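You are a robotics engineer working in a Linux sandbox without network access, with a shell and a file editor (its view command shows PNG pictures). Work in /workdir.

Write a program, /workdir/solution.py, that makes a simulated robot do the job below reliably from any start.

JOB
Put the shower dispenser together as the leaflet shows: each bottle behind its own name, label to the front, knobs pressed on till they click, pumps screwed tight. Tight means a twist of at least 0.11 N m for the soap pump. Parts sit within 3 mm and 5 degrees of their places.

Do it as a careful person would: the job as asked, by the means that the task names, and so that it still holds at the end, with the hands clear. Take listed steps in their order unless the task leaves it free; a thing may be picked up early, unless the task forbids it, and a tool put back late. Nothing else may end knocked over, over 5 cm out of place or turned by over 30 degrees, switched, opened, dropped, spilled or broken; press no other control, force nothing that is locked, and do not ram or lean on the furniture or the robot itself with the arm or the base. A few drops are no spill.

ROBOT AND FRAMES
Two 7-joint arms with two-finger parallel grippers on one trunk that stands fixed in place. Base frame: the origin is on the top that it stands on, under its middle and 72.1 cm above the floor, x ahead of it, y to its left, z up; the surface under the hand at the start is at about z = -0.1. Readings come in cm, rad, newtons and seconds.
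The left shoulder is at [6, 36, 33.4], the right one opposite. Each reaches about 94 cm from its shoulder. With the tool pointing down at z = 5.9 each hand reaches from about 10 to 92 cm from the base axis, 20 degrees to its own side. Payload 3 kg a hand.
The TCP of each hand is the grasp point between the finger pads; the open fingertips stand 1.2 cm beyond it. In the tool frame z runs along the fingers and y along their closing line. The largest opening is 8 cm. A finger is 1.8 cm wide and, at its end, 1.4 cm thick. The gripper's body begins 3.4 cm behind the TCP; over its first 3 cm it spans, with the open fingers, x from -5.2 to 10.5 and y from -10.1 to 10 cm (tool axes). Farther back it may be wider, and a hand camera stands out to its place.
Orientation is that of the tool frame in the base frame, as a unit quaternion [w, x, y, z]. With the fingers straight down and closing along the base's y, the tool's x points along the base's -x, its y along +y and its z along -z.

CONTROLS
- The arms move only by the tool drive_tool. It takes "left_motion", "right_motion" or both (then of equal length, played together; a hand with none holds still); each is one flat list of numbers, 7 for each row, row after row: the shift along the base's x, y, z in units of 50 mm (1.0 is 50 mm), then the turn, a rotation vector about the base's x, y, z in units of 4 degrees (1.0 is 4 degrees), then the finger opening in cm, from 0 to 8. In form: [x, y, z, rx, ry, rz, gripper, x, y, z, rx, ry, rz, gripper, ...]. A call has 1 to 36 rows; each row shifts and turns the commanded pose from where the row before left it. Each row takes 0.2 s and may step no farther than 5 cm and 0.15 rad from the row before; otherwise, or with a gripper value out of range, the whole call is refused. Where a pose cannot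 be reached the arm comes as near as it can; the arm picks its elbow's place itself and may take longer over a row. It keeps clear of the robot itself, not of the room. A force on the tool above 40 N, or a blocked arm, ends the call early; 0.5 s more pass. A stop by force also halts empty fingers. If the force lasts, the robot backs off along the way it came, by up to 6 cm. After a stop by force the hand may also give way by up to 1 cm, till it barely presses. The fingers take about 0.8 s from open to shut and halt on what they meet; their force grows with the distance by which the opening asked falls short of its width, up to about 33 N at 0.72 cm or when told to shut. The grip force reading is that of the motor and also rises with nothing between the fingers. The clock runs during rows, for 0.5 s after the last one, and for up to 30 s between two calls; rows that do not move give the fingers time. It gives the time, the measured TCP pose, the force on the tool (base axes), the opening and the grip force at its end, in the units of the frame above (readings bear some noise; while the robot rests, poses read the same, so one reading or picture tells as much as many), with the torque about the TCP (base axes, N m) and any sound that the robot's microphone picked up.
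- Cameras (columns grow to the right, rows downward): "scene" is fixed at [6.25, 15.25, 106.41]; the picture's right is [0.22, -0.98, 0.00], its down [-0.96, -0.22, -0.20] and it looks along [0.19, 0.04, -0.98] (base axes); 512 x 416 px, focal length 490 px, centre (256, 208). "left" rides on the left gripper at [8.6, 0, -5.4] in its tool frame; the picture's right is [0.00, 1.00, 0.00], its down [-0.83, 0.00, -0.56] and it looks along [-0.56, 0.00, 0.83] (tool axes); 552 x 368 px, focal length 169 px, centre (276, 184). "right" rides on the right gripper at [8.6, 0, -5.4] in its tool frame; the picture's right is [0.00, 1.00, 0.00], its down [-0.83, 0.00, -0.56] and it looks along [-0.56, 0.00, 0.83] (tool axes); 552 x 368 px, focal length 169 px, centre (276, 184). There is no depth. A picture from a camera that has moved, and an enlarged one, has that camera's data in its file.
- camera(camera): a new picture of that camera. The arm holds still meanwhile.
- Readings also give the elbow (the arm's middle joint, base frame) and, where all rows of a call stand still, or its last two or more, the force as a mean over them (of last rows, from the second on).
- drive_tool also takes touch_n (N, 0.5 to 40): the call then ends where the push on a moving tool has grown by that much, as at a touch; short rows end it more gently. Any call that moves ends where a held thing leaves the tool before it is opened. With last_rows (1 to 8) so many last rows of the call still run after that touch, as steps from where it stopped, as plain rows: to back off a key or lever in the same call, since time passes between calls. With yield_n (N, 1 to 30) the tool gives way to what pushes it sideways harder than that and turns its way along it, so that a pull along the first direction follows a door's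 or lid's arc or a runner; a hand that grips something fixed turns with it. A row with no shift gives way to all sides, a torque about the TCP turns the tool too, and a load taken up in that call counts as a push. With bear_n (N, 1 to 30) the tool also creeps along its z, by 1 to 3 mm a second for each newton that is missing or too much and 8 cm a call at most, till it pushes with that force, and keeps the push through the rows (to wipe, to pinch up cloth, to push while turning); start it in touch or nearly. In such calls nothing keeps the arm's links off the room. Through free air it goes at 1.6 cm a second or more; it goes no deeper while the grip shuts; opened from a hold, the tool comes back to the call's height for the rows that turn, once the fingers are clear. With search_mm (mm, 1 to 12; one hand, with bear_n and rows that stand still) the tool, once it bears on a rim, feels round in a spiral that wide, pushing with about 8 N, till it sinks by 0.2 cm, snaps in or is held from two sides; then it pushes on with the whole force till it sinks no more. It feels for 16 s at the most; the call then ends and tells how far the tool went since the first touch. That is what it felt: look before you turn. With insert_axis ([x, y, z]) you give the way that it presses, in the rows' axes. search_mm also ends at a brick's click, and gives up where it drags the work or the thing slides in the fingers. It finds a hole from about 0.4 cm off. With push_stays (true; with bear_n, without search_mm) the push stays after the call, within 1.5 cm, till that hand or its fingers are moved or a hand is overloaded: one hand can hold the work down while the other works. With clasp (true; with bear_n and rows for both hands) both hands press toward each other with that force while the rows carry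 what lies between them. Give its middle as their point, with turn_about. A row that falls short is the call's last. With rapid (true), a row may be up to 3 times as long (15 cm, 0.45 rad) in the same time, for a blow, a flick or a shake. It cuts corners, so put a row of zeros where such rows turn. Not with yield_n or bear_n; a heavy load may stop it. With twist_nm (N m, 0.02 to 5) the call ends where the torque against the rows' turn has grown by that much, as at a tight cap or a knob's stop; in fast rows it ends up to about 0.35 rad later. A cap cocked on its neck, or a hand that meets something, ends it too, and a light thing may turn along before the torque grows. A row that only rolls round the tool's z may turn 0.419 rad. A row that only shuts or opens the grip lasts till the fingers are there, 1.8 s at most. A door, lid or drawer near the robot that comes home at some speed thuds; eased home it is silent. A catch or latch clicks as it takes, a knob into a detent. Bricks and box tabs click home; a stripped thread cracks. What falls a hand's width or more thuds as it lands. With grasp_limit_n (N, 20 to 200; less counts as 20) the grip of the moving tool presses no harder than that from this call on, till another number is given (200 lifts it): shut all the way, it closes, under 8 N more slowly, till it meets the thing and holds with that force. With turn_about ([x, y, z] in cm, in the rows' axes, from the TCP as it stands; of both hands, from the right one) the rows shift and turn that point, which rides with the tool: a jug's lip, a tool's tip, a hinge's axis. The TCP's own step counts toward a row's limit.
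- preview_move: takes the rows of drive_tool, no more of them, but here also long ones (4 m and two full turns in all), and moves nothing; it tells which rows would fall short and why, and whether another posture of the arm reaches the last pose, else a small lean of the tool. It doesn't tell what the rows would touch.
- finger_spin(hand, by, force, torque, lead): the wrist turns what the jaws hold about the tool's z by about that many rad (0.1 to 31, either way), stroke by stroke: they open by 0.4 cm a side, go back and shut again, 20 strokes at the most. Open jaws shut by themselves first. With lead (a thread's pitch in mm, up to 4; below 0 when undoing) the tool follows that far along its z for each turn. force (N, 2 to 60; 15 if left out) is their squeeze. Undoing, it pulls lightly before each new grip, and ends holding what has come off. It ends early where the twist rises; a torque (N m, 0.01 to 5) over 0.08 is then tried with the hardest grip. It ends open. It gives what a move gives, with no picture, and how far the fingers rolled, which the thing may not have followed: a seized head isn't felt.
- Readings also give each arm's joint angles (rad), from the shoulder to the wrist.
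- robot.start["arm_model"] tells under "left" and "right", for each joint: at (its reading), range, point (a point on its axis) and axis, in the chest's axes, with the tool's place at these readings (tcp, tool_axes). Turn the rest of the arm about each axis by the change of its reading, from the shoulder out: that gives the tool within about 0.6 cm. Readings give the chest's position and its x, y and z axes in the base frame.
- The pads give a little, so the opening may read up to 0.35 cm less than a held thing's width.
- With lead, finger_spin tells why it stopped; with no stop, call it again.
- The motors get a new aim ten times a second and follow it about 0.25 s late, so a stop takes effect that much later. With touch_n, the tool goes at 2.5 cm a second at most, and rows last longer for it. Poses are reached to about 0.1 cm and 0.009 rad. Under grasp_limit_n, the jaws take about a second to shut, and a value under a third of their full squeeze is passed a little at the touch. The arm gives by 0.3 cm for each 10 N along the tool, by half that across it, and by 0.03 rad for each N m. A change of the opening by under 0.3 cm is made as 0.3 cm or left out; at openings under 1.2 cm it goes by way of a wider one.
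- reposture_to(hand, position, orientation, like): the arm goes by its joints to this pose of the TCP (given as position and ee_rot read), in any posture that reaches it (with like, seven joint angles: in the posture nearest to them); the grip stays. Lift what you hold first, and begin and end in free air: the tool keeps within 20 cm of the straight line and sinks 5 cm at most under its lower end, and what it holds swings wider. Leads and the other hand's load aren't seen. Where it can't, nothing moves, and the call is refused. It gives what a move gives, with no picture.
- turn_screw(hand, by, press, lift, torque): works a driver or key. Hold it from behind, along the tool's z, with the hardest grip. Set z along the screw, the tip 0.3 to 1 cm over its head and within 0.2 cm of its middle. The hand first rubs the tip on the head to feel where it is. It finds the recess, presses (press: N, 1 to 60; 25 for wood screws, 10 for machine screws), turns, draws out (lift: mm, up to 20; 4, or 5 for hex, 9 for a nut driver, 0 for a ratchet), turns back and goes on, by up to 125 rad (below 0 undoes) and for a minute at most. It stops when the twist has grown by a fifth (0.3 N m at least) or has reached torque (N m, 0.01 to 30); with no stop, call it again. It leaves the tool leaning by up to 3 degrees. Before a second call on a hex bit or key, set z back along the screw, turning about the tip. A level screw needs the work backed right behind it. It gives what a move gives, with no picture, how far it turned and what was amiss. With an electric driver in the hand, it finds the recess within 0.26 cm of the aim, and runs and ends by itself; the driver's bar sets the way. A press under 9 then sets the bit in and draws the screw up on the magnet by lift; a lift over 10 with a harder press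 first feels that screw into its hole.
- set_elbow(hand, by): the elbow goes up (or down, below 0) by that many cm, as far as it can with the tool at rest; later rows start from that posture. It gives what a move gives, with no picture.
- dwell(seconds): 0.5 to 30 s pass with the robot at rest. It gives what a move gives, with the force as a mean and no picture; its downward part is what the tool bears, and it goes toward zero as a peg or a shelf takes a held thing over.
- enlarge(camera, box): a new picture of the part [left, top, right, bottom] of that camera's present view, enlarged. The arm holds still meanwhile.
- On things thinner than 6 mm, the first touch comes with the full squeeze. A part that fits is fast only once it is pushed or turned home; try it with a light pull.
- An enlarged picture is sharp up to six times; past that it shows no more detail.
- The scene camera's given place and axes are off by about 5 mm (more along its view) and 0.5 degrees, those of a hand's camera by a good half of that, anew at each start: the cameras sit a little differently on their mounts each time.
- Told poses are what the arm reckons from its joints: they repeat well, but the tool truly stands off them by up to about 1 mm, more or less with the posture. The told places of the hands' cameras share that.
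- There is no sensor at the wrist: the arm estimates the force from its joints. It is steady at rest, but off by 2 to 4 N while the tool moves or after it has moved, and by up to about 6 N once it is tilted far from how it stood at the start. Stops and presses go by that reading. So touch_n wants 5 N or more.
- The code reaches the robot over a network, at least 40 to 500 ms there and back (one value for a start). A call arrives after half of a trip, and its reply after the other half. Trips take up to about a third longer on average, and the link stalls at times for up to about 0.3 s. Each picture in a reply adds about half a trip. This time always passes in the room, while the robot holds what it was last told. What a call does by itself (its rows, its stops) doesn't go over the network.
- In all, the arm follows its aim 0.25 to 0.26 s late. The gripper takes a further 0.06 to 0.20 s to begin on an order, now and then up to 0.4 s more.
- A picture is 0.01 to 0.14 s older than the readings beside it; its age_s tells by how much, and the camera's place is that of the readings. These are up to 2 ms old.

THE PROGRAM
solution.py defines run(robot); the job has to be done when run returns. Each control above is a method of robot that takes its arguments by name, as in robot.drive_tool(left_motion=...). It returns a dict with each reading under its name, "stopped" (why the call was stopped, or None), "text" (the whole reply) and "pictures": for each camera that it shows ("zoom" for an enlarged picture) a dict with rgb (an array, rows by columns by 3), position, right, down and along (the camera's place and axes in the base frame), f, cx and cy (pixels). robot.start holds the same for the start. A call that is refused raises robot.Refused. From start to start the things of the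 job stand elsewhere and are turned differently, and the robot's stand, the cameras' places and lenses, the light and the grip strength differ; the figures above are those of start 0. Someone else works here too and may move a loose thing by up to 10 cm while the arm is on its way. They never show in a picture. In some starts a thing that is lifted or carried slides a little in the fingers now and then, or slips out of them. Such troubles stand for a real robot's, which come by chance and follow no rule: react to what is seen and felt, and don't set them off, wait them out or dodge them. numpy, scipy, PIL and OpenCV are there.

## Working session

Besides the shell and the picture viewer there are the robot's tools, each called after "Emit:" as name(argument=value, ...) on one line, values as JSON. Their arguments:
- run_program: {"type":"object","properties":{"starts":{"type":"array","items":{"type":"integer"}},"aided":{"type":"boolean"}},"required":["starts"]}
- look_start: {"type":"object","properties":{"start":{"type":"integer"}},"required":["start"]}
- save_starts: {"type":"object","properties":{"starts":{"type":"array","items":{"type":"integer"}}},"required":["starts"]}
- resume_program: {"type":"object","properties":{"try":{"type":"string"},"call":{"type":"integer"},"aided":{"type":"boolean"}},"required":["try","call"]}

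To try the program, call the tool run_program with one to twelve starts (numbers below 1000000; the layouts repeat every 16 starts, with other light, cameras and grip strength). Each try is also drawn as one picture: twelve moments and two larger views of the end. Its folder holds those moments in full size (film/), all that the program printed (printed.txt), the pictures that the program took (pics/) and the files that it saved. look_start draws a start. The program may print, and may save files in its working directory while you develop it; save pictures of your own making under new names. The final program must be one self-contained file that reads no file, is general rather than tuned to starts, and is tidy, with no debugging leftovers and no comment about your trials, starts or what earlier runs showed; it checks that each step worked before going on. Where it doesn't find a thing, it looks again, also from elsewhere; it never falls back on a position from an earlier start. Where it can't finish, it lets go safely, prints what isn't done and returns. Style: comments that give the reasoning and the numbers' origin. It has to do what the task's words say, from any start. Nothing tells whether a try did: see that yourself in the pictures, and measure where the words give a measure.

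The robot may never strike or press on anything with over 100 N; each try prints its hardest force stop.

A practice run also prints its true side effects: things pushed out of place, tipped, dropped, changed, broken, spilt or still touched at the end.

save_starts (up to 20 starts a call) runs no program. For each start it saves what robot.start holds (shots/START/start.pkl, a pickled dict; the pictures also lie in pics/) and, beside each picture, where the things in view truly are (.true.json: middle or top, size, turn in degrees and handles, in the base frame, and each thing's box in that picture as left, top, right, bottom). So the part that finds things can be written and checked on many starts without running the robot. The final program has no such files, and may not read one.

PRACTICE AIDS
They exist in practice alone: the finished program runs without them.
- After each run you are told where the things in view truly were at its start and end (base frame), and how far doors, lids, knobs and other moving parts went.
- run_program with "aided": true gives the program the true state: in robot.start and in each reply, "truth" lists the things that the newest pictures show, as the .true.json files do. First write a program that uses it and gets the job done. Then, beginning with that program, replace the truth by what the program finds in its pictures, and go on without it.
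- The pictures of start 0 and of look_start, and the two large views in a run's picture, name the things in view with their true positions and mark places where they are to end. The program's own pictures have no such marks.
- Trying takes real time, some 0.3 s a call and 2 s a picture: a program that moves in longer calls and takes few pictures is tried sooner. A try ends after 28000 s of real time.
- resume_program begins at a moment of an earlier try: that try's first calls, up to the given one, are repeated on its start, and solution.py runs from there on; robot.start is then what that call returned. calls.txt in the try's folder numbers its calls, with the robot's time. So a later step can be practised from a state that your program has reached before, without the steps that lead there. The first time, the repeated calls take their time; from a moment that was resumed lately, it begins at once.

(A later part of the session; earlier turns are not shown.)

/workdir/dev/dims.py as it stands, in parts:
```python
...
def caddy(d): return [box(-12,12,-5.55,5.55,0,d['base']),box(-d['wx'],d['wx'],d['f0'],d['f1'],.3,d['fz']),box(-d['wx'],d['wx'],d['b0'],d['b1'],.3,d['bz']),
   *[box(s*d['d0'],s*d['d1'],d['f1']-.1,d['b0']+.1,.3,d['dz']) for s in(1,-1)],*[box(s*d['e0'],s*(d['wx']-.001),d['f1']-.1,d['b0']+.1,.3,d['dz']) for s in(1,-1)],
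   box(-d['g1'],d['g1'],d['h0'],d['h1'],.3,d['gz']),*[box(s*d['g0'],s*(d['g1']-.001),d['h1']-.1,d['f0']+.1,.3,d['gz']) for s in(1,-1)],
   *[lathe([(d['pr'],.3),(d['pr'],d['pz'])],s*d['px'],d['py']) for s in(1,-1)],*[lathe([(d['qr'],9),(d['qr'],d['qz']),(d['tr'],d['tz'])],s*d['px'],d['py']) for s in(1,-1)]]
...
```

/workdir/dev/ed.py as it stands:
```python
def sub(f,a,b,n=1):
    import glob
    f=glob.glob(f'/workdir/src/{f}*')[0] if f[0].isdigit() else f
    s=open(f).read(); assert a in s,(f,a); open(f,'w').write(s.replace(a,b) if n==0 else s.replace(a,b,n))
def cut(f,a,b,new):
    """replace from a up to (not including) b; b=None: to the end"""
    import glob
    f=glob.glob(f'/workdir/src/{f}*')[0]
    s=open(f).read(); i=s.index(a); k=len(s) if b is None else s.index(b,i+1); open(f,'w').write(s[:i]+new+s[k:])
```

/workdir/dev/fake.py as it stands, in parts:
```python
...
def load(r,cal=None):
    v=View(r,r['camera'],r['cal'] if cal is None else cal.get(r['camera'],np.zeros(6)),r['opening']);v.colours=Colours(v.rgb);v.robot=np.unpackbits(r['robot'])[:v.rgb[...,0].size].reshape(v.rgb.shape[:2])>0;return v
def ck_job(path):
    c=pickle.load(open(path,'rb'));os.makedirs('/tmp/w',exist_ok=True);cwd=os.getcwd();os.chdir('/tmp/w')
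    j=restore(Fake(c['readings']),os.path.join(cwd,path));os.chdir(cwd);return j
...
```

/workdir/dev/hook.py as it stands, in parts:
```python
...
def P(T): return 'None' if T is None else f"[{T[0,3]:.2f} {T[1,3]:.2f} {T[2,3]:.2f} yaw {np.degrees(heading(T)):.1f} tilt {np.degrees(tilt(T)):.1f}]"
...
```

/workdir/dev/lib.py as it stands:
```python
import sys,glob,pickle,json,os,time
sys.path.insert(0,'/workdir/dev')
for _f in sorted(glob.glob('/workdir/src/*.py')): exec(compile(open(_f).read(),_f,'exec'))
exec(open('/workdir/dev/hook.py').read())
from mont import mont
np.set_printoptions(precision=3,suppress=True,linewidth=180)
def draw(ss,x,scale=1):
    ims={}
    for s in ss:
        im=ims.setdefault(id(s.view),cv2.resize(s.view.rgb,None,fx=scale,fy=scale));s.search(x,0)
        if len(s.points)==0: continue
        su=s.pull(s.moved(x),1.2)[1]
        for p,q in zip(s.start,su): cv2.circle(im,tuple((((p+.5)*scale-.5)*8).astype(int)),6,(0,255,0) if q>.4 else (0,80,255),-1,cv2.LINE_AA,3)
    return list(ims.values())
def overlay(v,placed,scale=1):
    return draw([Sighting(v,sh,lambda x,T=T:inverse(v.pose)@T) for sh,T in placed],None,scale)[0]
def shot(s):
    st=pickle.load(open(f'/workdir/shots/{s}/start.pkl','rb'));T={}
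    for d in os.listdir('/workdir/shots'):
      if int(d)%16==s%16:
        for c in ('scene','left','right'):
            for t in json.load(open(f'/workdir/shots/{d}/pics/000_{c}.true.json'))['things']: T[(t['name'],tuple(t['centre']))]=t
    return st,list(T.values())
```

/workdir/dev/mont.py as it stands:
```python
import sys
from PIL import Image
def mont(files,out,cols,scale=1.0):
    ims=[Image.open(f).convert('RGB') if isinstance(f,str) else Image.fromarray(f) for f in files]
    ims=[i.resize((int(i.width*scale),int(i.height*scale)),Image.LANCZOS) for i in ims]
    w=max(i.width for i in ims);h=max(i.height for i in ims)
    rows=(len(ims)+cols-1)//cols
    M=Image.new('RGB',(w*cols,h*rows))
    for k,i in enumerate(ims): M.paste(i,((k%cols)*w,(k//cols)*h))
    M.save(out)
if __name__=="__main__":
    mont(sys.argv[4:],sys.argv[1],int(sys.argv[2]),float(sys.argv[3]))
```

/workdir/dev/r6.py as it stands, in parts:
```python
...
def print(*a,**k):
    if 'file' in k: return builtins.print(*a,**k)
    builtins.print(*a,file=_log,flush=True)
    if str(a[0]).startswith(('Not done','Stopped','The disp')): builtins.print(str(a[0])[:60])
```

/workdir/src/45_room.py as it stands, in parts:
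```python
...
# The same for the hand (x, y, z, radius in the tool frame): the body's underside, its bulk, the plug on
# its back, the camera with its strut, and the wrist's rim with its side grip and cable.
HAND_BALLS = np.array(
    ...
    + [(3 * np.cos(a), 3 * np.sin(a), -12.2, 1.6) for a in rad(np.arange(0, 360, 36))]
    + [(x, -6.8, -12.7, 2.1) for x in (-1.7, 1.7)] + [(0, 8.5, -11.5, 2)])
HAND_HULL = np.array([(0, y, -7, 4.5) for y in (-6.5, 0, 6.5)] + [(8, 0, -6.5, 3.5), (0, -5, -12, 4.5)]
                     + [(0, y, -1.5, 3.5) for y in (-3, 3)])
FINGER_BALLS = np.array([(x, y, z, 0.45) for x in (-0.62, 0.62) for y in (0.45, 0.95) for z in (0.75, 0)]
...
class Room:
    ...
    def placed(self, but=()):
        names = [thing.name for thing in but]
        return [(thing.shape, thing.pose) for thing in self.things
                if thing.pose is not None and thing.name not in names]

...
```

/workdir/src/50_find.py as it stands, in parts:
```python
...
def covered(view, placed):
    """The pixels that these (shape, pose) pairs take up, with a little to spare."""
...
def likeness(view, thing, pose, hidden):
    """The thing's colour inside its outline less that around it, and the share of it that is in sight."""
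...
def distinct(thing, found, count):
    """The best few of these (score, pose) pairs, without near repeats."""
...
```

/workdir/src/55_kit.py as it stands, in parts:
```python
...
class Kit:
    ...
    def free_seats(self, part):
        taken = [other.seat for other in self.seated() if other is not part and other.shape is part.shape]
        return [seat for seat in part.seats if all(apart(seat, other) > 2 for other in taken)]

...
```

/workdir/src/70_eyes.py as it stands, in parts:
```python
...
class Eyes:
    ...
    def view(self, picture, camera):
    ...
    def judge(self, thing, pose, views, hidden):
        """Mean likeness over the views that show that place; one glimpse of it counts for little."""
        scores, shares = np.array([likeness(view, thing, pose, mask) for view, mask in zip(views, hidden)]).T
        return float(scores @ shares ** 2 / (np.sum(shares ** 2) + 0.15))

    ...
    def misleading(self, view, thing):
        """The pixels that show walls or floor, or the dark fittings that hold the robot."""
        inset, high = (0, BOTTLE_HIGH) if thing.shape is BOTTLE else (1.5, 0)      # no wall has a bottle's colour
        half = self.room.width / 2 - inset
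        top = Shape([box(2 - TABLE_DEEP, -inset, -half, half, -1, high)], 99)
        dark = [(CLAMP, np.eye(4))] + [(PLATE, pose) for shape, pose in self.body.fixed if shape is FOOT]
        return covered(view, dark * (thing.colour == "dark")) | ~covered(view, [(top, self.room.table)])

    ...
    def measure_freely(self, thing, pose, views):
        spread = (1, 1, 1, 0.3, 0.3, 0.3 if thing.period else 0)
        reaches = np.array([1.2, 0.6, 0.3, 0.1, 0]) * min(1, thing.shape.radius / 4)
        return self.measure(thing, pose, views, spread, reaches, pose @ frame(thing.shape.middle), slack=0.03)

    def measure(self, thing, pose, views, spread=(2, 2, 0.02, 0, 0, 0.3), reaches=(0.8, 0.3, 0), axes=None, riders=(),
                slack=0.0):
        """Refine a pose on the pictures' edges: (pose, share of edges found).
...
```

```bash
cd /workdir/dev && python - <<'EOF'
from ed import *
sub('45', """# its back, the camera with its strut, and the wrist's rim with its side grip and cable.""",
"""# its back, the camera with its strut, and the wrist's rim with its side grip and cable. The two hands
# have these last on opposite sides, so both sides are covered.""")
sub('45', """    + [(x, -6.8, -12.7, 2.1) for x in (-1.7, 1.7)] + [(0, 8.5, -11.5, 2)])
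HAND_HULL = np.array([(0, y, -7, 4.5) for y in (-6.5, 0, 6.5)] + [(8, 0, -6.5, 3.5), (0, -5, -12, 4.5)]
                     + [(0, y, -1.5, 3.5) for y in (-3, 3)])""",
"""    + [(x, y, -12.7, 2.1) for x in (-1.7, 1.7) for y in (-6.8, 6.8)] + [(0, y, -11.5, 2) for y in (-8.5, 8.5)])
HAND_HULL = np.array([(0, y, -7, 4.5) for y in (-6.5, 0, 6.5)] + [(0, y, -12, 4.5) for y in (-5, 5)]
                     + [(0, y, -1.5, 3.5) for y in (-3, 3)] + [(8, 0, -6.5, 3.5)])""")
EOF
cat par.sh; cat kin.py | head -80; (time ./par.sh kin.py -- 0 1 2 3 4 5 6 7 8 9 10 11 12 13 14 15) 2>&1 | tail -40
```

```text
#!/bin/bash
# par.sh script opts -- items : splits the items over two processes
export OMP_NUM_THREADS=1 OPENBLAS_NUM_THREADS=1
cmd=(); while [ "$1" != "--" ]; do cmd+=("$1"); shift; done; shift
a=();b=();i=0; for x in "$@"; do if (( i++ % 2 )); then b+=($x); else a+=($x); fi; done
timeout 570 python "${cmd[@]}" "${a[@]}" > /tmp/a.txt 2>&1 & timeout 570 python "${cmd[@]}" "${b[@]}" > /tmp/b.txt 2>&1; wait; cat /tmp/a.txt /tmp/b.txt
# offline kinematic run of the whole job (no vision): python kin.py [-v] [-m seed] layouts...
from fake import *
import traceback
class Kin:
    class Refused(Exception): pass
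    def __init__(s,j): s.j=j;s.start=j.robot.start;s.n=0;s.q={h:j.body.joints(h) for h in HANDS};s.w={h:8. for h in HANDS};s.swings=0
    def reply(s,stopped=None):
        s.n+=1;r=dict(text='heard: snap',stopped=stopped)
        for h in HANDS:
            T=s.j.body.arms[h].tool_pose(s.q[h])[0]
            r.update({h+'_joint angles':s.q[h],h+'_position':T[:3,3],h+'_ee_rot':np.roll(Rotation.from_matrix(T[:3,:3]).as_quat(),1),h+'_gripper_width':s.w[h],h+'_ft_torque':0})
        return r
    def dwell(s,**k): return s.reply()
    def reposture_to(s,hand,like,**k): s.q[hand]=np.array(like);s.swings+=1;return s.reply()
    def track(s,k):
        h='left' if 'left_motion' in k else 'right';a=s.j.body.arms[h];q=s.q[h];T=a.tool_pose(q)[0];bad=False
        about=apply(inverse(T),T[:3,3]+k.get('turn_about',np.zeros(3)))
        for r in np.reshape(k[h+'_motion'],(-1,7)):
            if np.any(r[:6]):
                p=apply(T,about)+5*r[:3];R=turn(rad(4*r[3:6]))@T[:3,:3];T=frame(p-R@about,R)
                qq,ok=a.solve(T,[q],spare=.005);q=qq[0];bad|=not ok[0]
        return h,q,T,r[6],bad
    def preview_move(s,**k): return dict(text='fall short' if s.track(k)[4] else 'ok')
    def drive_tool(s,**k):
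        h,s.q[h],T,w,bad=s.track(k)
        if w>0: s.w[h]=w
        elif not s.j.body.load[h]: s.w[h]-=s.j.handling.GAPE if s.w[h]>s.j.handling.GAPE else 0
        return s.reply()
def over(j,p,i):
    x,y,_=apply(inverse(j.room.table),p);return i<-x<TABLE_DEEP-i and abs(y)<j.room.width/2-i
def kin_job(s,move=0):
    j=fake_job(s);k=j.kit;rng=np.random.default_rng([s,move]);j.room.cruise=BOTTLE_HIGH;j.room.bar_rest=k.bar.pose
    if s==5: k.knobs[1].pose=shift(14.82,-46.65,j.room.level)
    for t in k.parts:
        if t.pose is None: t.pose=shift(*apply(k.rack.pose,(rng.uniform(-6,6),-8,0))[:2],j.room.level)
    for i,t in zip(rng.permutation(3),k.bottles): t.seats=[shift((i-1)*PITCH,ROW_Y,FLOOR)];t.clues[0]=1
    for p in k.pumps: p.bearers=[k.rack]
    if move:
        for t in [k.caddy,k.dish,*k.bottles,*k.knobs]:
            for _ in range(20):
                T=shift(*(rng.uniform(3,10)*unit(rng.normal(size=2))))@t.pose@spin(z=rng.normal(0,.2) if t in(k.caddy,k.dish) else rng.uniform(0,7))
                pts=apply(T,t.shape.points)
                if Blocks(j.room.placed([t])+j.body.fixed).gap(pts[None],np.zeros(len(pts)))[0]>2.5 and over(j,T[:3,3],6): t.pose=T;break
    j.robot=j.body.robot=Kin(j);j.body.readings.update(j.robot.reply())
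    S=j.survey;none=lambda *a,**k:None
    j.eyes.wide=j.eyes.close=S.find=S.confirm=S.measure_caddy=j.handling.measure_grip=none
    j.eyes.measure=lambda t,p,*a,**k:(p,.8);S.review=lambda *a:[];S.nozzle_lag=lambda *a:.5;S.is_in_seat=lambda *a:True;j.fitting.feel=lambda *a:True
    return j
import lib
def quiet(verbose):
    out=[]
    def pr(*a,**k):
        out.append(' '.join(map(str,a)))
        if verbose: builtins.print(*a)
    lib.print=pr;lib.show=lib.checkpoint=lib.dump=lambda *a,**k:None
    return out
def brief(out):
    r=[]
    for l in out:
        w=l.split()
        if l.startswith('take'): i=[k for k,x in enumerate(w) if x in HANDS][0];r.append(w[i][0]+w[i+1][:3])
        elif l.startswith('   station'): r.append('s'+w[-1][:-3])
        elif l.startswith('   no way'): r.append('n')
        elif l.startswith('   preview'): r.append('p')
        elif ': ' in l and not l.startswith(' '): r.append('!'+l.split(': ',1)[1][-28:])
    return ' '.join(r)[:230]
if __name__=='__main__':
    args=sys.argv[1:];out=quiet('-v' in args);move=0
    if '-v' in args: args.remove('-v')
    if args[0]=='-m': move=int(args[1]);args=args[2:]
    for s in map(int,args):
        j=kin_job(s,move);t0=time.time();res=[];ok='OK'
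        for t in j.kit.parts:
            out.clear()
            if not j.assemble(t):
                ok='FAIL';j.body.load={h:None for h in HANDS};j.kit.put(t,j.kit.free_seats(t)[0]);out.insert(0,'x: FAILED')
            res.append(t.name.split()[-1][:2]+' '+brief(out))
        builtins.print(s,ok,' | '.join(res),f'[{j.robot.n} calls {j.robot.swings} swings {time.time()-t0:.0f}s]',flush=True)
0 OK di r1.8 | bo l1.4 | bo l3.1 | bo l2.0 | ba l0.5 | kn r0.1 | kn r2.0 | pu r0.1 | pu r0.1 | pu l0.3 [293 calls 46 swings 16s]
2 OK di l2.6 | bo r0.2 | bo r0.1 | bo l0.3 | ba l0.3 | kn l2.8 | kn r1.7 | pu r0.1 | pu r0.2 | pu r0.2 [284 calls 39 swings 13s]
4 OK di r5.3 | bo r0.1 | bo r0.1 | bo l0.1 | ba l0.2 | kn l0.6 | kn r2.8 | pu r0.8 | pu r0.5 | pu r0.2 [295 calls 48 swings 21s]
6 OK di r4.2 p r4.3 | bo r0.1 | bo r0.1 | bo l0.4 | ba l0.2 | kn l2.8 | kn r4.6 | pu r0.6 | pu r0.7 | pu r1.0 [298 calls 51 swings 21s]
8 OK di l4.4 | bo r0.3 | bo r0.1 | bo l0.2 | ba l0.2 | kn l1.0 | kn r1.8 | pu r0.4 | pu r0.3 | pu r0.2 [285 calls 38 swings 19s]
10 OK di r6.1 r6.1 p r7.3 s0 l0.6 | bo r0.2 | bo r0.1 | bo l0.2 | ba l0.2 | kn l1.8 | kn r3.6 | pu r1.4 | pu r1.1 | pu r0.6 [313 calls 53 swings 24s]
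12 OK di r5.8 s0 l0.7 | bo r0.3 | bo r0.4 | bo r0.1 | ba l0.2 | kn l0.3 | kn r2.6 | pu r0.2 | pu r0.2 | pu r0.5 [311 calls 53 swings 25s]
14 OK di r5.0 | bo r1.4 | bo r0.4 | bo l1.1 | ba l0.2 | kn l1.2 | kn r2.0 | pu r0.6 | pu r1.3 | pu r1.6 [293 calls 44 swings 18s]
1 OK di r0.7 | bo l2.7 | bo l1.1 | bo l2.4 | ba l0.6 | kn r4.0 | kn r0.4 | pu r0.0 | pu r0.1 | pu r0.1 [290 calls 43 swings 19s]
3 OK di r3.9 | bo l0.2 | bo r0.4 | bo r0.1 | ba l1.3 | kn r1.4 | kn r1.1 | pu r0.1 | pu r0.5 | pu r0.8 [284 calls 41 swings 13s]
5 OK di r3.7 s0 l0.8 | bo l0.7 | bo l1.3 | bo l0.1 | ba l5.4 | kn r8.2 | kn r5.6 | pu r1.7 | pu r1.8 | pu r1.9 [332 calls 63 swings 46s]
7 OK di r5.0 s0 l0.6 | bo r0.6 | bo r2.0 | bo l0.3 | ba l0.2 | kn r6.0 r6.5 r6.8 r6.5 r7.3 r6.6 | kn r4.6 | pu r1.7 | pu r1.6 | pu r1.9 [319 calls 53 swings 26s]
9 OK di l2.4 | bo r2.2 n r2.6 | bo r3.4 n l3.9 n l4.5 n l4.1 n r5.3 n r5.8 n r6.6 l6.2 n r3.4 n l3.9 n | bo l3.1 | ba r2.4 | kn r4.1 | kn r0.5 | pu l0.2 | pu l0.4 | pu r1.1 [318 calls 65 swings 54s]
11 OK di l5.1 | bo l0.0 | bo l0.0 | bo l0.1 | ba l0.2 | kn l2.0 | kn r2.4 | pu r0.4 | pu r0.6 | pu r1.2 [293 calls 45 swings 25s]
13 OK di r5.3 | bo l0.6 | bo r1.2 | bo l0.1 | ba l0.2 | kn l1.5 | kn r2.7 ! hand fell short of its goal r2.9 | pu r0.7 | pu r1.3 | pu r1.6 [305 calls 49 swings 21s]
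15 OK di l3.2 s0 l0.6 | bo l1.1 | bo r0.4 | bo l0.1 | ba l0.2 | kn r1.3 | kn r2.1 | pu r0.2 | pu r0.2 | pu r0.2 [307 calls 49 swings 18s]

real	3m49.658s
user	6m29.118s
sys	0m2.928s
```

```bash
cd /workdir/dev; OMP_NUM_THREADS=1 python kin.py -v 9 2>&1 | cut -c1-200 | grep -v "press\|eased\|turned\|lowered" | head -60; cat ../src/62_route.py
```

```text
take drip dish left 2.43 [-3.50 1.85 1.80 yaw -0.0 tilt 171.4] [ 1.04   1.176  0.256  1.101 -0.316  0.75  -3.075]
   legs 3 drift [-0.001  0.     0.001 -0.    -0.002  0.     0.001]
   width 0.30000000000000004
   legs 3 drift [ 0.002 -0.    -0.002 -0.     0.002  0.    -0.001] [1.208 0.596 0.022 1.941 0.047 0.749 0.265]
take shampoo bottle right 2.22 [0.00 0.00 10.70 yaw 60.0 tilt 162.8] [ 0.395  0.576  1.078  2.35  -0.473  0.832 -2.205]
   no way no clear way for the right arm
take shampoo bottle right 2.61 [0.00 0.00 10.70 yaw -120.0 tilt 145.6] [1.409 0.396 0.052 2.159 0.313 1.131 0.342]
   legs 3 drift [-0.001  0.     0.001  0.    -0.    -0.     0.   ]
   width 2.4
   legs 2 drift [ 0.002 -0.    -0.002  0.    -0.    -0.     0.   ] [ 0.614 -0.025 -0.132  2.578  0.215  1.166  0.217]
take conditioner bottle right 3.46 [0.00 0.00 10.70 yaw -15.0 tilt 180.0] [-0.17  -1.288  1.762  2.053  1.4    1.276 -0.564]
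   no way no clear way for the right arm
take conditioner bottle left 3.93 [0.00 0.00 10.70 yaw 120.0 tilt 145.6] [ 2.164 -0.165  0.033  2.978 -0.132  0.923 -0.085]
   no way no clear way for the left arm
take conditioner bottle left 4.59 [0.00 0.00 10.70 yaw -60.0 tilt 145.6] [ 2.379 -0.167 -0.202  2.976 -0.183  0.929 -3.188]
   no way no clear way for the left arm
take conditioner bottle left 4.16 [0.00 0.00 10.70 yaw 105.0 tilt 145.6] [ 2.422 -0.183 -0.17   2.997 -0.313  0.916 -0.123]
   no way no clear way for the left arm
take conditioner bottle right 5.38 [0.00 0.00 10.70 yaw -165.0 tilt 145.6] [ 0.869  0.657  0.668  2.126 -2.091  0.004 -1.778]
   no way no clear way for the right arm
take conditioner bottle right 5.87 [0.00 0.00 10.70 yaw -150.0 tilt 145.6] [ 0.635  0.804  0.848  2.235 -1.474  0.041 -2.782]
   no way no clear way for the right arm
take conditioner bottle right 6.67 [0.00 0.00 10.70 yaw 30.0 tilt 145.6] [ 1.314  0.602  0.138  2.076 -1.757 -0.391  0.941]
take conditioner bottle left 6.25 [0.00 0.00 10.70 yaw -75.0 tilt 145.6] [ 2.419 -0.183 -0.167  2.997 -0.313  0.916 -3.265]
   no way no clear way for the left arm
take conditioner bottle right 3.46 [0.00 0.00 10.70 yaw -15.0 tilt 180.0] [-0.17  -1.288  1.762  2.053  1.4    1.276 -0.564]
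   no way no clear way for the right arm
take conditioner bottle left 3.93 [0.00 0.00 10.70 yaw 120.0 tilt 145.6] [ 2.164 -0.165  0.033  2.978 -0.132  0.923 -0.085]
   legs 2 drift [-0.001 -0.     0.001  0.     0.    -0.    -0.   ]
   width 2.4
   no way no clear way for the left arm
   legs 2 drift [ 0.001  0.    -0.001  0.     0.    -0.    -0.   ] [ 1.359  0.295 -0.065  2.139 -0.368  1.218 -0.461]
take body wash bottle left 3.18 [0.00 0.00 10.70 yaw -30.0 tilt 162.8] [ 0.613  0.462  0.903  2.323 -0.33   0.838 -2.485]
   legs 3 drift [-0.038  0.024  0.038 -0.002 -0.035  0.007  0.025]
   width 2.4
   legs 2 drift [ 0. -0. -0.  0.  0. -0. -0.] [ 1.184  0.353 -0.026  2.025 -0.087  1.054 -3.378]
take locking bar right 2.41 [0.00 0.00 1.33 yaw -0.0 tilt 180.0] [ 1.028  0.579  0.344  2.26  -0.525  0.377 -0.595]
   legs 2 drift [-0.052  0.012  0.046 -0.005 -0.058  0.014  0.04 ]
   width 4.0
   legs 2 drift [-0.002 -0.     0.002 -0.     0.001  0.    -0.001] [ 0.593 -0.277  0.247  2.958  0.152  0.457 -1.522]
take first knob right 4.14 [0.20 -0.46 1.65 yaw -66.0 tilt 154.2] [-0.881  0.68   0.871  2.79   0.274 -0.214 -1.682]
   legs 2 drift [-0.002  0.004  0.023 -0.006  0.095  0.    -0.076]
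   width 1.9
   legs 2 drift [-0.001 -0.     0.001  0.     0.    -0.    -0.   ] [ 0.286 -0.034  0.193  2.627 -0.025  0.997 -3.186]
take second knob right 0.54 [0.00 0.00 1.50 yaw -110.0 tilt 180.0] [ 0.035  0.373  0.     2.727  0.     0.042 -0.419]
   legs 2 drift [ 0. -0. -0.  0.  0. -0. -0.]
   width 1.9
   legs 2 drift [-0.001 -0.     0.001 -0.     0.001  0.    -0.   ] [ 1.002 -0.171  0.109  2.86   0.042  0.452 -0.796]
take first pump left 0.28 [0.00 0.00 4.00 yaw 90.0 tilt 180.0] [ 0.944  0.696 -0.     1.584 -0.     0.861 -1.448]
   legs 2 drift [ 0. -0. -0.  0.  0. -0. -0.]
   width 2.3
   legs 2 drift [ 0. -0. -0.  0.  0. -0. -0.] [ 1.111  0.241 -0.     1.948 -0.     0.953 -1.365]
   width 2.3
   width 2.3
   width 2.3
   width 2.3
take second pump left 0.46 [0.00 0.00 4.00 yaw 90.0 tilt 180.0] [ 0.934  0.951 -0.     1.128 -0.     1.063 -1.458]
   legs 2 drift [ 0. -0. -0.  0.  0. -0. -0.]
   width 2.3
   legs 2 drift [ 0. -0. -0.  0.  0. -0. -0.] [ 1.135  0.055  0.     2.2   -0.     0.886 -1.341]
class Router:
    """Finds postures from an arm's present one to a goal, such that even joint moves between them are clear."""

    def __init__(self, body, hand, goal, alone=False):
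        self.body, self.hand, self.arm, self.random = body, hand, body.arms[hand], body.random
        self.blocks, self.balls = body.surroundings(), body.travel_balls(hand)
        self.other = None if alone else body.balls(other_than(hand))
        self.lean = 20      # degrees; a load is kept as upright as the arm allows, lest it shift
        self.nodes = np.array([body.joints(hand), goal])
        self.ends = self.arm.tool_pose(self.nodes)
        self.cramped = self.slacks(self.nodes)[:, None] - 0.4
        self.known = {}

    def slacks(self, joints):
        body, poses = self.body, self.arm.tool_pose(joints)
        rows = [*body.tool_gaps(poses, self.balls, self.blocks, body.room.cruise) - body.TRAVEL_GAP,
                *body.arm_slacks(self.hand, joints, self.blocks, True)]
        if self.other:
            rows += [ball_gap(body.balls(self.hand, joints), self.other) - body.ARM_GAP,
                     ball_gap(carried(poses, self.balls[len(HAND_BALLS):]), self.other) - body.NEAR_GAP]
        if body.load[self.hand]:
            upright = poses[:, 2, :3] @ body.load[self.hand][1][:3, 2]
            rows.append((self.lean - np.degrees(np.arccos(np.clip(upright, -1, 1)))) / 10)
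        return np.array(rows)

    def allows(self, joints):
        """Each kind of gap may be as tight as it is at an end; those to table and things only near that end."""
        away = np.linalg.norm(self.arm.tool_pose(joints)[:, None, :3, 3] - self.ends[:, :3, 3], axis=2)
        least = self.cramped + 0.25 * away * (np.arange(len(self.cramped)) < 2)[:, None, None]
        return np.all(self.slacks(joints) >= np.minimum(least.min(2), 0), 0)

    def is_clear(self, one, other):
        steps = np.linspace(one, other, 3 + int(np.abs(other - one).max() / 0.04))
        tips = self.arm.tool_pose(steps)[:, :3, 3]
        # reposture_to itself allows the tool 20 cm off the straight line and 5 cm under its ends.
        straight = np.linalg.norm(tips - np.linspace(tips[0], tips[-1], len(tips)), axis=1).max() < 15
        return straight and tips[:, 2].min() > min(tips[[0, -1], 2]) - 3 and self.allows(steps).all()

    def through(self, more):
        """The shortest route through the postures so far and these, or None. Legs are checked as they are needed."""
        self.nodes = nodes = np.vstack([self.nodes, *more])
        lengths = 1 + np.linalg.norm(nodes[:, None] - nodes, axis=2) + 0.2 * self.arm.awkwardness(nodes)
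        for _ in range(150):
            for (i, j), good in self.known.items():
                if not good:
                    lengths[i, j] = lengths[j, i] = np.inf
            before = dijkstra(lengths, indices=1, return_predecessors=True)[1]
            if before[0] < 0:
                break
            order = [0]
            while order[-1] != 1:
                order.append(before[order[-1]])
            legs = [tuple(sorted(leg)) for leg in zip(order, order[1:])]
            self.known.update({leg: self.is_clear(*nodes[list(leg)]) for leg in legs if leg not in self.known})
            if all(self.known[leg] for leg in legs):
                return list(nodes[order[1:]])
        return None

    def detours(self, spread):
        """Roomy postures with the tool up to about spread cm beside and above the straight way."""
        arm, random, (start, goal) = self.arm, self.random, self.nodes[:2]
        shares = np.r_[0, 0, 1, 1, random.uniform(0, 1, 40)]
        poses = [shift(*random.normal(0, spread, 2) * (0 < share < 1), random.uniform(2, 10 + spread))
                 @ between(*self.ends, share) for share in shares]
        seeds = start + shares[:, None] * (goal - start)
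        for pose, seeded in zip(poses, arm.tool_pose(seeds)):
            # Turn about the vertical the way the joints do, which need not be the short way.
            gap = seeded[:2, :3] @ pose[:2, :3].T
            pose[:3, :3] = turn(UP * np.arctan2(gap[1, 0] - gap[0, 1], np.trace(gap))) @ pose[:3, :3]
        seeds = np.clip(seeds + random.normal(0, spread / 50, seeds.shape), arm.low + 0.1, arm.high - 0.1)
        # Out of a tight corner it helps to move some joints before the others.
        mixed = np.where(random.uniform(size=(spread - 4, 7)) < 0.5, start, goal)
        swung = [np.r_[one[0], other[1:]] for one, other in ((start, goal), (goal, start)) if spread == 12]
        joints = np.vstack([arm.solve(np.array(poses), seeds, spare=0.1)[0], seeds[:spread - 4], mixed, *swung])
        return joints[np.all(self.slacks(joints) > 0.3, 0)]

    def explore(self):
        """Grow a tree of short legs from each end until the two meet. Returns the postures that join the ends."""
        arm, random, weights = self.arm, self.random, np.array([1, 1, 0.7, 0.7, 0.4, 0.4, 0.15])
        nodes, parents, trees = self.nodes[:2], [-1, -1], np.array([0, 1])
        for tree in (0, 1) * 25:
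            own, others = np.flatnonzero(trees == tree), np.flatnonzero(trees != tree)
            gaps = np.linalg.norm((nodes[others, None] - nodes[own]) * weights, axis=2).min(1)
            sought = others[np.argsort(gaps * random.uniform(1, 2, len(gaps)))[:8]]
            astray = nodes[random.choice(len(nodes), 24)] + random.normal(0, 0.9, (24, 7))
            aims = np.vstack([nodes[sought], np.clip(astray, arm.low + 0.15, arm.high - 0.15)])
            near = own[np.linalg.norm((aims[:, None] - nodes[own]) * weights, axis=2).argmin(1)]
            shares = np.minimum(0.8 / np.abs((aims - nodes[near]) * weights).max(1, keepdims=True), 1)
            steps = np.linspace(nodes[near], nodes[near] + shares * (aims - nodes[near]), 17, axis=1)[:, 1:]
            free = np.cumprod(self.allows(steps.reshape(-1, 7)).reshape(len(aims), -1), 1).sum(1)
            for k, aim in enumerate(sought):
                if shares[k] == 1 and free[k] == 16:
                    chain = [near[k], aim]
                    for node in chain:
                        chain += [parents[node]] * (parents[node] > 1)
                    return nodes[chain]
            grown = np.flatnonzero(free > 4)
            nodes = np.vstack([nodes, steps[grown, np.where(free[grown] == 16, 15, free[grown] - 3)]])
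            parents, trees = [*parents, *near[grown].tolist()], np.r_[trees, [tree] * len(grown)]
        return []

    def route(self, thorough=False, hints=()):
        """The route, or None. A thorough search also finds winding ones, such as round the camera's boom."""
        route = self.through(hints)
        for spread, self.lean in ((4, 20), (12, 20), (20, 40), (30, 60), (30, 90)):
            route = route or self.through(self.detours(spread))
        if thorough and not route:
            self.nodes, self.known = self.nodes[:2], {}
            route = self.through(hints) or self.through(self.explore()) or self.through(self.explore())
        return route
```

```bash
cd /workdir; ls runs | tail -12; grep -v "trial\|review" runs/045_start200/log.txt | cut -c1-170 | sed -n '/^take/,$p' | head -70
```

```text
044_start1015
044_start1016
044_start1022
045_start200
045_start201
045_start202
045_start203
045_start204
045_start205
045_start206
045_start207
046_start206
take drip dish left 3.74 [0.00 -1.85 1.80 yaw -0.0 tilt 180.0] [ 1.3   1.29 -0.    0.82  0.    1.03 -0.42]
take drip dish left 3.84 [0.00 -1.85 1.80 yaw 180.0 tilt 171.4] [ 0.98  1.24  0.51  1.07 -0.56  0.81 -3.36]
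take drip dish left 4.39 [3.50 -1.85 1.80 yaw -0.0 tilt 171.4] [ 1.24  1.04  0.04  1.34  0.05  0.63 -0.5 ]
   legs 3 drift [-0.49  0.19  0.69 -0.05 -0.89  0.16  0.42]
find drip dish 0.72 [25.03 -39.51 -0.78 yaw 80.9 tilt 0.0]
   width 0.22
   grip [ 0.02 -0.03  0.13] [0.3  0.36 0.16] 0.78
INDUCED drip dish call 64
drip dish: the drip dish slipped out of the fingers
TROUBLE at call 66
checkpoint t66 call 66
seek drip dish 0.0 None
checkpoint x86 call 86
examined drip dish 0.47 [36.79 -16.66 2.24 yaw -61.5 tilt 3.9]
   ripple 0.006
   ripple 0.008
   ripple 0.054
take drip dish left 1.83 [0.00 -1.85 1.80 yaw 180.0 tilt 180.0] [ 1.07  0.73  0.    1.92  0.    0.5  -0.  ]
   legs 2 drift [-0.   -0.    0.    0.    0.   -0.   -0.01]
find drip dish 0.0 None
   confirm [37.34 -17.47 -0.77 yaw -61.8 tilt 4.1] 0.57
drip dish: the fingers met something on their way round the drip dish
TROUBLE at call 99
checkpoint t99 call 99
take drip dish left 1.57 [0.00 -1.85 1.80 yaw 180.0 tilt 180.0] [ 1.09  0.76 -0.01  1.84 -0.02  0.61  0.02]
   legs 2 drift [-0.04  0.    0.04 -0.   -0.04  0.01  0.03]
find drip dish 0.0 None
   confirm [37.55 -17.78 -0.77 yaw -61.5 tilt 5.3] 0.68
drip dish: the fingers met something on their way round the drip dish
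TROUBLE at call 114
checkpoint t114 call 114
take drip dish right 2.33 [0.00 1.85 1.80 yaw 180.0 tilt 180.0] [0.3  0.39 0.22 2.72 0.27 0.   1.31]
   legs 2 drift [-0.02 -0.    0.01  0.   -0.04 -0.    0.03]
find drip dish 0.0 None
   confirm [37.50 -17.77 -0.76 yaw -61.3 tilt 6.5] 0.63
drip dish: the fingers met something on their way round the drip dish
TROUBLE at call 128
checkpoint t128 call 128
take drip dish right 2.56 [0.00 1.85 1.80 yaw -0.0 tilt 180.0] [ 0.15  0.4   0.29  2.72 -0.02  0.03 -1.64]
   legs 2 drift [-0.01  0.    0.01 -0.   -0.01  0.    0.01]
find drip dish 0.0 [38.21 -18.73 -0.76 yaw -60.6 tilt 6.5]
   confirm [37.81 -18.10 -0.75 yaw -60.9 tilt 4.3] 0.55
drip dish: the fingers met something on their way round the drip dish
TROUBLE at call 141
checkpoint t141 call 141
take drip dish left 3.0 [0.00 -1.85 1.80 yaw -0.0 tilt 171.4] [ 1.07  0.74 -0.    1.92 -0.    0.41 -3.13]
   legs 2 drift [-0.05  0.    0.04 -0.   -0.05  0.01  0.03]
find drip dish 0.0 None
   confirm [37.68 -18.39 -0.75 yaw -62.2 tilt 4.8] 0.66
drip dish: the fingers met something on their way round the drip dish
TROUBLE at call 157
checkpoint t157 call 157
take drip dish right 2.85 [0.00 -1.85 1.80 yaw -0.0 tilt 180.0] [ 0.28  0.36  0.27  2.81  0.46 -0.02 -1.98]
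   legs 2 drift [ 0.05 -0.   -0.04 -0.    0.03  0.01 -0.02]
find drip dish 0.0 [37.91 -18.56 -0.74 yaw -61.7 tilt 4.8]
   confirm [37.74 -18.20 -0.74 yaw -61.8 tilt 3.9] 0.72
drip dish: the fingers met something on their way round the drip dish
TROUBLE at call 170
checkpoint t170 call 170
take drip dish right 3.05 [0.00 -1.85 1.80 yaw 180.0 tilt 180.0] [ 0.42  0.36  0.21  2.78  0.75 -0.02  0.95]
   legs 2 drift [ 0.04  0.   -0.03 -0.    0.04  0.   -0.02]
find drip dish 0.0 None
   confirm [37.59 -18.20 -0.73 yaw -62.1 tilt 4.6] 0.7
drip dish: the fingers met something on their way round the drip dish
TROUBLE at call 182
checkpoint t182 call 182
take drip dish left 1.57 [0.00 -1.85 1.80 yaw 180.0 tilt 180.0] [ 1.08  0.77  0.    1.8  -0.05  0.64  0.04]
   legs 2 drift [-0.03 -0.    0.03 -0.   -0.03 -0.    0.02]
find drip dish 0.0 None
   confirm [37.71 -18.23 -0.73 yaw -62.0 tilt 5.3] 0.65
```

```bash
cd /workdir; grep -n "TRUTH.*dish" runs/045_start200/trace.txt | cut -c1-220 | tail -8; ls runs/045_start200 | head -50; cat dev/exb.py; cat dev/fake.py; cat dev/r6.py
```

```text
3:   TRUTH drip dish [25.0, -39.6, -0.2] -99.0 0
71:   TRUTH drip dish [25.0, -39.6, 21.0] -99.0 0
77:   TRUTH drip dish [37.7, -18.1, 17.1] 118.0 1
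79:   TRUTH drip dish [37.7, -18.2, 0.6] 118.0 0
342:   TRUTH drip dish [37.9, -18.4, 25.1] 118.0 1
349:   TRUTH drip dish [37.9, -18.2, 4.8] 118.0 0
cal.pkl
calls.txt
ck_0.pkl
ck_1.pkl
ck_2.pkl
ck_3.pkl
ck_4.pkl
ck_5.pkl
ck_6.pkl
ck_7.pkl
ck_8.pkl
ck_9.pkl
ck_t114.pkl
ck_t128.pkl
ck_t141.pkl
ck_t157.pkl
ck_t170.pkl
ck_t182.pkl
ck_t195.pkl
ck_t208.pkl
ck_t220.pkl
ck_t232.pkl
ck_t247.pkl
ck_t262.pkl
ck_t274.pkl
ck_t286.pkl
ck_t298.pkl
ck_t310.pkl
ck_t329.pkl
ck_t66.pkl
ck_t788.pkl
ck_t99.pkl
ck_x806.pkl
ck_x86.pkl
ex_806.pkl
ex_86.pkl
film
film.png
log.txt
pics
printed.txt
solution.py
survey.pkl
trace.txt
v001_pick.jpg
v002_grip.jpg
v003_exam.jpg
v004_exam.jpg
v005_exam.jpg
v006_pick.jpg
"benchmark of search_freely on saved examinations: python exb.py tag files"
from fake import *
import lib,re;lib.show=lambda *a:None;lib.print=lambda *a,**k:None
def truth(d,n,part,guess):
    key=part.name if part.shape not in(KNOB,PUMP) else 'lock knob' if part.shape is KNOB else 'soap pump'
    L=[]
    for l in open(d+'/trace.txt'):
        w=l.split()
        if w and w[0].isdigit() and int(w[0])>n: break
        m=re.match(r'\s+TRUTH (.*) (\[.*\]) (\S+) (\S+)',l)
        if m and m[1]==key: L.append((np.array(eval(m[2])),eval(m[4]) or 0))
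    if not L: return None
    if part.shape in(KNOB,PUMP):
        g=apply(guess,part.shape.middle);near=[t for t in L if np.linalg.norm((t[0]-g)[:2])<6]
        return near[-1] if near else L[-1]
    return L[-1]
for f in sys.argv[1:]:
    n=int(f.split('_')[-1][:-4]);d=os.path.dirname(f)
    try: j=ck_job(f'{d}/ck_x{n}.pkl')
    except Exception as e: continue
    i,guess,vs=pickle.load(open(f,'rb'));vs=[load(v) for v in vs];part=j.kit.parts[i]
    t=truth(d,n,part,guess)
    if t is None or len(vs)<2: continue
    t0=time.time();s,pose=j.eyes.search_freely(part,vs,guess)
    there=np.linalg.norm((t[0]-apply(guess,part.shape.middle))[:2])
    if pose is None: pose=guess
    c=apply(pose,part.shape.corners);err=np.linalg.norm(((c.min(0)+c.max(0))/2-t[0]));err=min(err,np.linalg.norm(apply(pose,part.shape.middle)-t[0]));dt=abs(np.degrees(tilt(pose))-t[1])
    if part.shape in(DISH,BAR): dt=min(dt,abs(180-np.degrees(tilt(pose))-t[1]))
    good=err<1.2 and dt<12
    builtins.print(d[8:],n,part.name.replace(' ','_'),f'there {there:.0f} score {s:.2f} err {err:.1f} dt {dt:.0f} tilt {t[1]}',('OK' if good else 'FALSE') if s>.45 else 'weak' if good else 'MISS' if there<7 else 'none',f'{time.time()-t0:.0f}s',flush=True)
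from lib import *
class Fake:
    class Refused(Exception): pass
    def __init__(s,st): s.start=st
def true_pose(t):
    T=shift(t['centre'][0],t['centre'][1],t['foot_top_z'][0])@spin(z=rad(t['yaw']))
    return T@shift(0,1,TUBE) if 'pump' in t['name'] else T
def fake_job(s):
    st,T=shot(s);j=Job(Fake(st))
    first=[j.eyes.view(p,c) for c,p in st['pictures'].items()]
    j.room.table,j.room.width=find_table(first)
    by=lambda n:[true_pose(t) for t in T if n in t['name']]
    for n,ts in (('caddy',[j.kit.caddy]),('leaflet',[j.kit.leaflet]),('dish',[j.kit.dish]),('shampoo',j.kit.bottles[:1]),('condi',j.kit.bottles[1:2]),('body',j.kit.bottles[2:]),('bar',[j.kit.bar]),('knob',j.kit.knobs),('pump',j.kit.pumps)):
        for t,p in zip(ts,by(n)): t.pose=p
    j.room.level=j.kit.caddy.pose[2,3];j.room.unseen=0
    j.kit.rack.pose=shift(*np.mean([p.pose[:2,3] for p in j.kit.pumps],0),j.room.level)@spin(z=heading(j.kit.pumps[0].pose))
    return j
def load(r,cal=None):
    v=View(r,r['camera'],r['cal'] if cal is None else cal.get(r['camera'],np.zeros(6)),r['opening']);v.colours=Colours(v.rgb);v.robot=np.unpackbits(r['robot'])[:v.rgb[...,0].size].reshape(v.rgb.shape[:2])>0;return v
def ck_job(path):
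    c=pickle.load(open(path,'rb'));os.makedirs('/tmp/w',exist_ok=True);cwd=os.getcwd();os.chdir('/tmp/w')
    j=restore(Fake(c['readings']),os.path.join(cwd,path));os.chdir(cwd);return j
def pic(j,path,cam):
    d=json.load(open(path[:-4]+'.json'));d['rgb']=cv2.imread(path)[...,::-1];return j.eyes.view(d,cam)
def lastpic(run,n):
    "file of the picture taken at the program's call n"
    k=sum(1 for l in open(f'{run}/trace.txt') if l.split()[0].isdigit() and int(l.split()[0])<=n and l.split()[2] in('camera','enlarge'))
    return sorted((f for f in glob.glob(f'{run}/pics/*.png') if '/000_' not in f),key=lambda f:int(os.path.basename(f).split('_')[0]))[k-1]
# practice only: lets parts fall on purpose at a random moment of their carriage, to exercise the recovery
DROPS={0:.8,1:.4,2:.4,3:.4,4:.6,5:.3,6:.3,7:.3,8:.3,9:.3}
_call=Body.call;_plan={};_rng=[]
def call_(b,control,**a):
    if not _rng: _rng.append(np.random.default_rng(int(b.robot.start['pictures']['scene']['rgb'].sum())%100000))
    rng=_rng[0];robot=b.robot
    h=a.get('hand') or ('left' if 'left_motion' in a else 'right');l=b.load[h]
    if l and l[0].seat is None and control in('drive_tool','reposture_to'):
        part=l[0]
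        if part not in _plan: _plan[part]=rng.integers(1,7) if rng.uniform()<DROPS[b.room.things.index(part)-3] else -1
        w=b.opening(h)+1.2;key=h+'_motion';rows=np.reshape(a.get(key,np.zeros(7)),(-1,7))
        if control=='reposture_to' or np.linalg.norm(rows[:,:3].sum(0))>.8:
            _plan[part]-=1
            if _plan[part]==0:
                if control=='drive_tool':
                    k=rng.integers(len(rows));rows[k:,6]=w;robot.drive_tool(**{**a,key:rows[:k+1].ravel().tolist()})
                else: _call(b,control,**a);robot.drive_tool(**{key:[0,0,0,0,0,0,w]*2})
                print('INDUCED',part.name,'call',robot.n) #DEV
                robot.dwell(seconds=1);control,a='drive_tool',{key:[0.]*7*3}
    return _call(b,control,**a)
Body.call=call_
def print(*a,**k):
    if 'file' in k: return builtins.print(*a,**k)
    builtins.print(*a,file=_log,flush=True)
    if str(a[0]).startswith(('Not done','Stopped','The disp')): builtins.print(str(a[0])[:60])
```

```bash
cd /workdir; grep -n "TRUTH.*knob\|TRUTH.*caddy" runs/045_start203/trace.txt | cut -c1-220 | tail -8; grep -v "trial\|review\|checkpoint" runs/045_start203/log.txt | cut -c1-170 | sed -n '/INDUCED.*knob/,$p' | head -40; ls runs/045_start203/ex_* | head -20; cat /tmp/ex.txt | wc; cat dev/cmp.py
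```

```text
8:   TRUTH lock knob [28.3, -39.8, 0.2] -87.0 0
9:   TRUTH lock knob [26.5, -48.6, 0.2] -60.0 0
513:   TRUTH lock knob [31.6, -54.3, 20.1] -51.0 42
518:   TRUTH lock knob [48.5, -42.7, 24.8] -57.0 39
520:   TRUTH lock knob [44.2, -15.5, 22.4] -46.0 8
522:   TRUTH lock knob [39.0, -6.2, 19.4] -40.0 0
564:   TRUTH lock knob [28.4, -40.0, 17.5] -86.0 0
573:   TRUTH lock knob [36.7, -27.7, 11.0] -126.0 0
INDUCED second knob call 531
second knob: the second knob slipped out of the fingers
TROUBLE at call 533
seek second knob 0.28 [14.48 -27.04 -0.61 yaw 1.2 tilt 0.0]
   POSTURE [ 1.27  0.03  0.02  2.28  0.22  0.7  -0.93] [ 0.87  0.03  0.42  2.28  0.2   0.7  -0.92]
examined second knob 0.23 [7.97 -26.28 -0.39 yaw 160.1 tilt 58.3]
examined second knob 0.47 [28.75 -27.21 -1.35 yaw 82.1 tilt 91.5]
RELAY
take second knob left 15.09 [0.29 0.52 0.98 yaw 174.2 tilt 77.4] [ 1.63  0.96 -0.44  1.57  0.18  0.75  1.78]
take second knob left 15.4 [0.29 0.52 0.98 yaw 171.1 tilt 78.8] [ 1.62  0.97 -0.43  1.54  0.18  0.8   1.91]
take second knob left 16.43 [0.29 0.52 0.98 yaw 167.3 tilt 82.1] [ 0.5   1.43  1.17  1.39 -1.43  1.45 -3.47]
   legs 3 drift [ 0.02 -0.05 -0.06  0.    0.07 -0.05 -0.01]
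   confirm [28.76 -26.97 0.36 yaw 67.4 tilt 90.2] 0.48
second knob: the second knob is not where it was
TROUBLE at call 586
seek second knob 0.38 [6.30 -1.34 -0.61 yaw -0.0 tilt 0.0]
examined second knob 0.0 [6.25 -1.82 -0.08 yaw -0.6 tilt 13.3]
examined second knob 0.06 [29.01 -26.29 -1.29 yaw 86.1 tilt 86.2]
seek second knob 0.25 [14.80 -27.00 -0.61 yaw 0.4 tilt 0.0]
   POSTURE [ 1.26  0.03  0.02  2.28  0.22  0.7  -0.93] [ 0.84  0.03  0.45  2.28  0.2   0.7  -0.92]
examined second knob 0.17 [7.39 -27.06 0.11 yaw -47.9 tilt 74.0]
seek second knob 0.31 [14.38 -27.17 -0.61 yaw 1.1 tilt 0.0]
seek second knob 0.4 [6.30 -1.29 -0.61 yaw -0.0 tilt 0.0]
seek second knob 0.32 [63.37 -44.96 0.34 yaw 86.8 tilt 90.0]
examined second knob 0.31 [63.81 -44.51 -1.19 yaw 88.9 tilt 60.5]
seek second knob 0.31 [-3.48 -68.55 -0.61 yaw 1.0 tilt 0.0]
examined second knob 0.0 [-3.44 -68.58 -0.42 yaw 0.5 tilt 12.8]
seek second knob 0.42 [14.62 -42.98 0.34 yaw -78.0 tilt 90.0]
examined second knob 0.15 [14.88 -44.99 -0.35 yaw 93.3 tilt 73.9]
seek second knob 0.24 [14.76 -26.96 -0.61 yaw 0.8 tilt 0.0]
seek second knob 0.26 [14.46 -26.33 0.34 yaw -87.1 tilt 90.0]
seek second knob 0.31 [15.65 -27.12 0.34 yaw -179.2 tilt 90.0]
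seek second knob 0.41 [6.28 -1.35 -0.61 yaw -0.0 tilt 0.0]
seek second knob 0.34 [66.58 -4.21 0.34 yaw 177.5 tilt 90.0]
examined second knob 0.3 [66.74 -4.14 -1.01 yaw -2.6 tilt 109.0]
seek second knob 0.4 [6.32 -1.33 -0.61 yaw -0.0 tilt 0.0]
seek second knob 0.4 [6.31 -1.33 -0.61 yaw -0.0 tilt 0.0]
second knob: the second knob is nowhere to be seen
TROUBLE at call 767
seek second knob 0.39 [6.31 -1.38 -0.61 yaw -0.0 tilt 0.0]
runs/045_start203/ex_1021.pkl
runs/045_start203/ex_1039.pkl
runs/045_start203/ex_1078.pkl
runs/045_start203/ex_1107.pkl
runs/045_start203/ex_1133.pkl
runs/045_start203/ex_1149.pkl
runs/045_start203/ex_1178.pkl
runs/045_start203/ex_1234.pkl
runs/045_start203/ex_1275.pkl
runs/045_start203/ex_1291.pkl
runs/045_start203/ex_1314.pkl
runs/045_start203/ex_1342.pkl
runs/045_start203/ex_1360.pkl
runs/045_start203/ex_1417.pkl
runs/045_start203/ex_1438.pkl
runs/045_start203/ex_1454.pkl
runs/045_start203/ex_1476.pkl
runs/045_start203/ex_1504.pkl
runs/045_start203/ex_1537.pkl
runs/045_start203/ex_1589.pkl
    148     148    4627
import sys
A,B=({tuple(l.split()[:3]):l.split()[3:] for l in open(f)} for f in sys.argv[1:3])
for k in sorted(A):
    a,b=A[k],B.get(k)
    if b is None: print(k,'missing');continue
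    sa,sb=float(a[3]),float(b[3])
    if max(sa,sb)>.4 and (abs(sa-sb)>.04 or abs(float(a[5])-float(b[5]))>.5 or abs(float(a[7])-float(b[7]))>10 or .4<sb<.56): print(*k,'|',*a[1:11:2],a[10],'|',*b[3:9:2],b[10],b[11])
```

```bash
cd /workdir/dev && ls ../runs/045_start203/ex_5* && cat > /tmp/t1.py <<'EOF'
from fake import *
import lib
lib.show=lambda *a:None
for f in sys.argv[1:]:
    n=int(f.split('_')[-1][:-4]);d=os.path.dirname(f)
    j=ck_job(f'{d}/ck_x{n}.pkl')
    i,guess,vs=pickle.load(open(f,'rb'));vs=[load(v) for v in vs];thing=part=j.kit.parts[i];E=j.eyes;room=j.room
    print(f,part.name,P(guess))
    alike = [(other.shape, other.pose) for other in room.things if other is not thing and other.pose is not None
                 and (other.colour in (thing.colour, "print") or (other.shape is BOTTLE and thing.colour == "pale"))]
    hidden = [view.robot | E.misleading(view, thing) | covered(view, alike)
                  | (covered(view, room.placed([thing])) & (view.colours[thing.colour] < 0.4)) for view in vs]
    for _,pose in distinct(part,[(0,j.kit.caddy.pose@s) for s in j.kit.free_seats(part)],9):
        p,s=E.measure_freely(part,pose,vs)
        p2,s2=E.measure(part,pose,vs,(0.1,0.1,0.3,0,0,0),(0.5,0.2,0),slack=.03)
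        print('  ',P(pose),'->',P(p),round(s,2),round(E.judge(part,p,vs,hidden),2),'|',P(p2),round(s2,2),[np.round(likeness(v,part,p2,m),2).tolist() for v,m in zip(vs,hidden)])
    ims=[overlay(v,[(part.shape,p2)]) for v in vs]
    cv2.imwrite(f'/tmp/o_{n}.png',np.hstack([cv2.resize(im,(552,368)) for im in ims]))
EOF
grep -n "def overlay" -A12 lib.py; PYTHONPATH=$PYTHONPATH:. python /tmp/t1.py ../runs/045_start200/ex_86.pkl ../runs/045_start203/ex_5*.pkl
```

```text
../runs/045_start203/ex_557.pkl
../runs/045_start203/ex_569.pkl
15:def overlay(v,placed,scale=1):
16-    return draw([Sighting(v,sh,lambda x,T=T:inverse(v.pose)@T) for sh,T in placed],None,scale)[0]
17-def shot(s):
18-    st=pickle.load(open(f'/workdir/shots/{s}/start.pkl','rb'));T={}
19-    for d in os.listdir('/workdir/shots'):
20-      if int(d)%16==s%16:
21-        for c in ('scene','left','right'):
22-            for t in json.load(open(f'/workdir/shots/{d}/pics/000_{c}.true.json'))['things']: T[(t['name'],tuple(t['centre']))]=t
23-    return st,list(T.values())
../runs/045_start200/ex_86.pkl drip dish [37.70 -18.27 16.38 yaw -62.0 tilt 0.2]
   [37.70 -18.25 0.01 yaw -62.0 tilt 0.0] -> [37.65 -18.17 0.02 yaw -61.6 tilt 2.0] 0.79 0.28 | [37.61 -18.20 0.01 yaw -62.0 tilt 0.0] 0.78 [[0.37, 0.95], [0.24, 0.79], [0.21, 0.76]]
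../runs/045_start203/ex_557.pkl second knob [14.48 -27.04 -0.61 yaw 1.2 tilt 0.0]
   [36.74 -27.72 9.94 yaw -96.0 tilt 0.0] -> [36.74 -27.72 9.94 yaw -96.0 tilt 0.0] 0.0 0.0 | [36.74 -27.72 9.94 yaw -96.0 tilt 0.0] 0.0 [[0.0, 0.0], [0.0, 0.0], [0.0, 0.0]]
../runs/045_start203/ex_569.pkl second knob [36.72 -27.79 14.48 yaw -6.0 tilt 0.1]
   [36.74 -27.72 9.94 yaw -96.0 tilt 0.0] -> [36.69 -27.64 9.88 yaw -96.0 tilt 0.5] 0.8 0.0 | [36.70 -27.64 9.89 yaw -96.0 tilt 0.0] 0.8 [[0.0, 0.0], [0.0, 0.0], [0.41, 0.04]]
```

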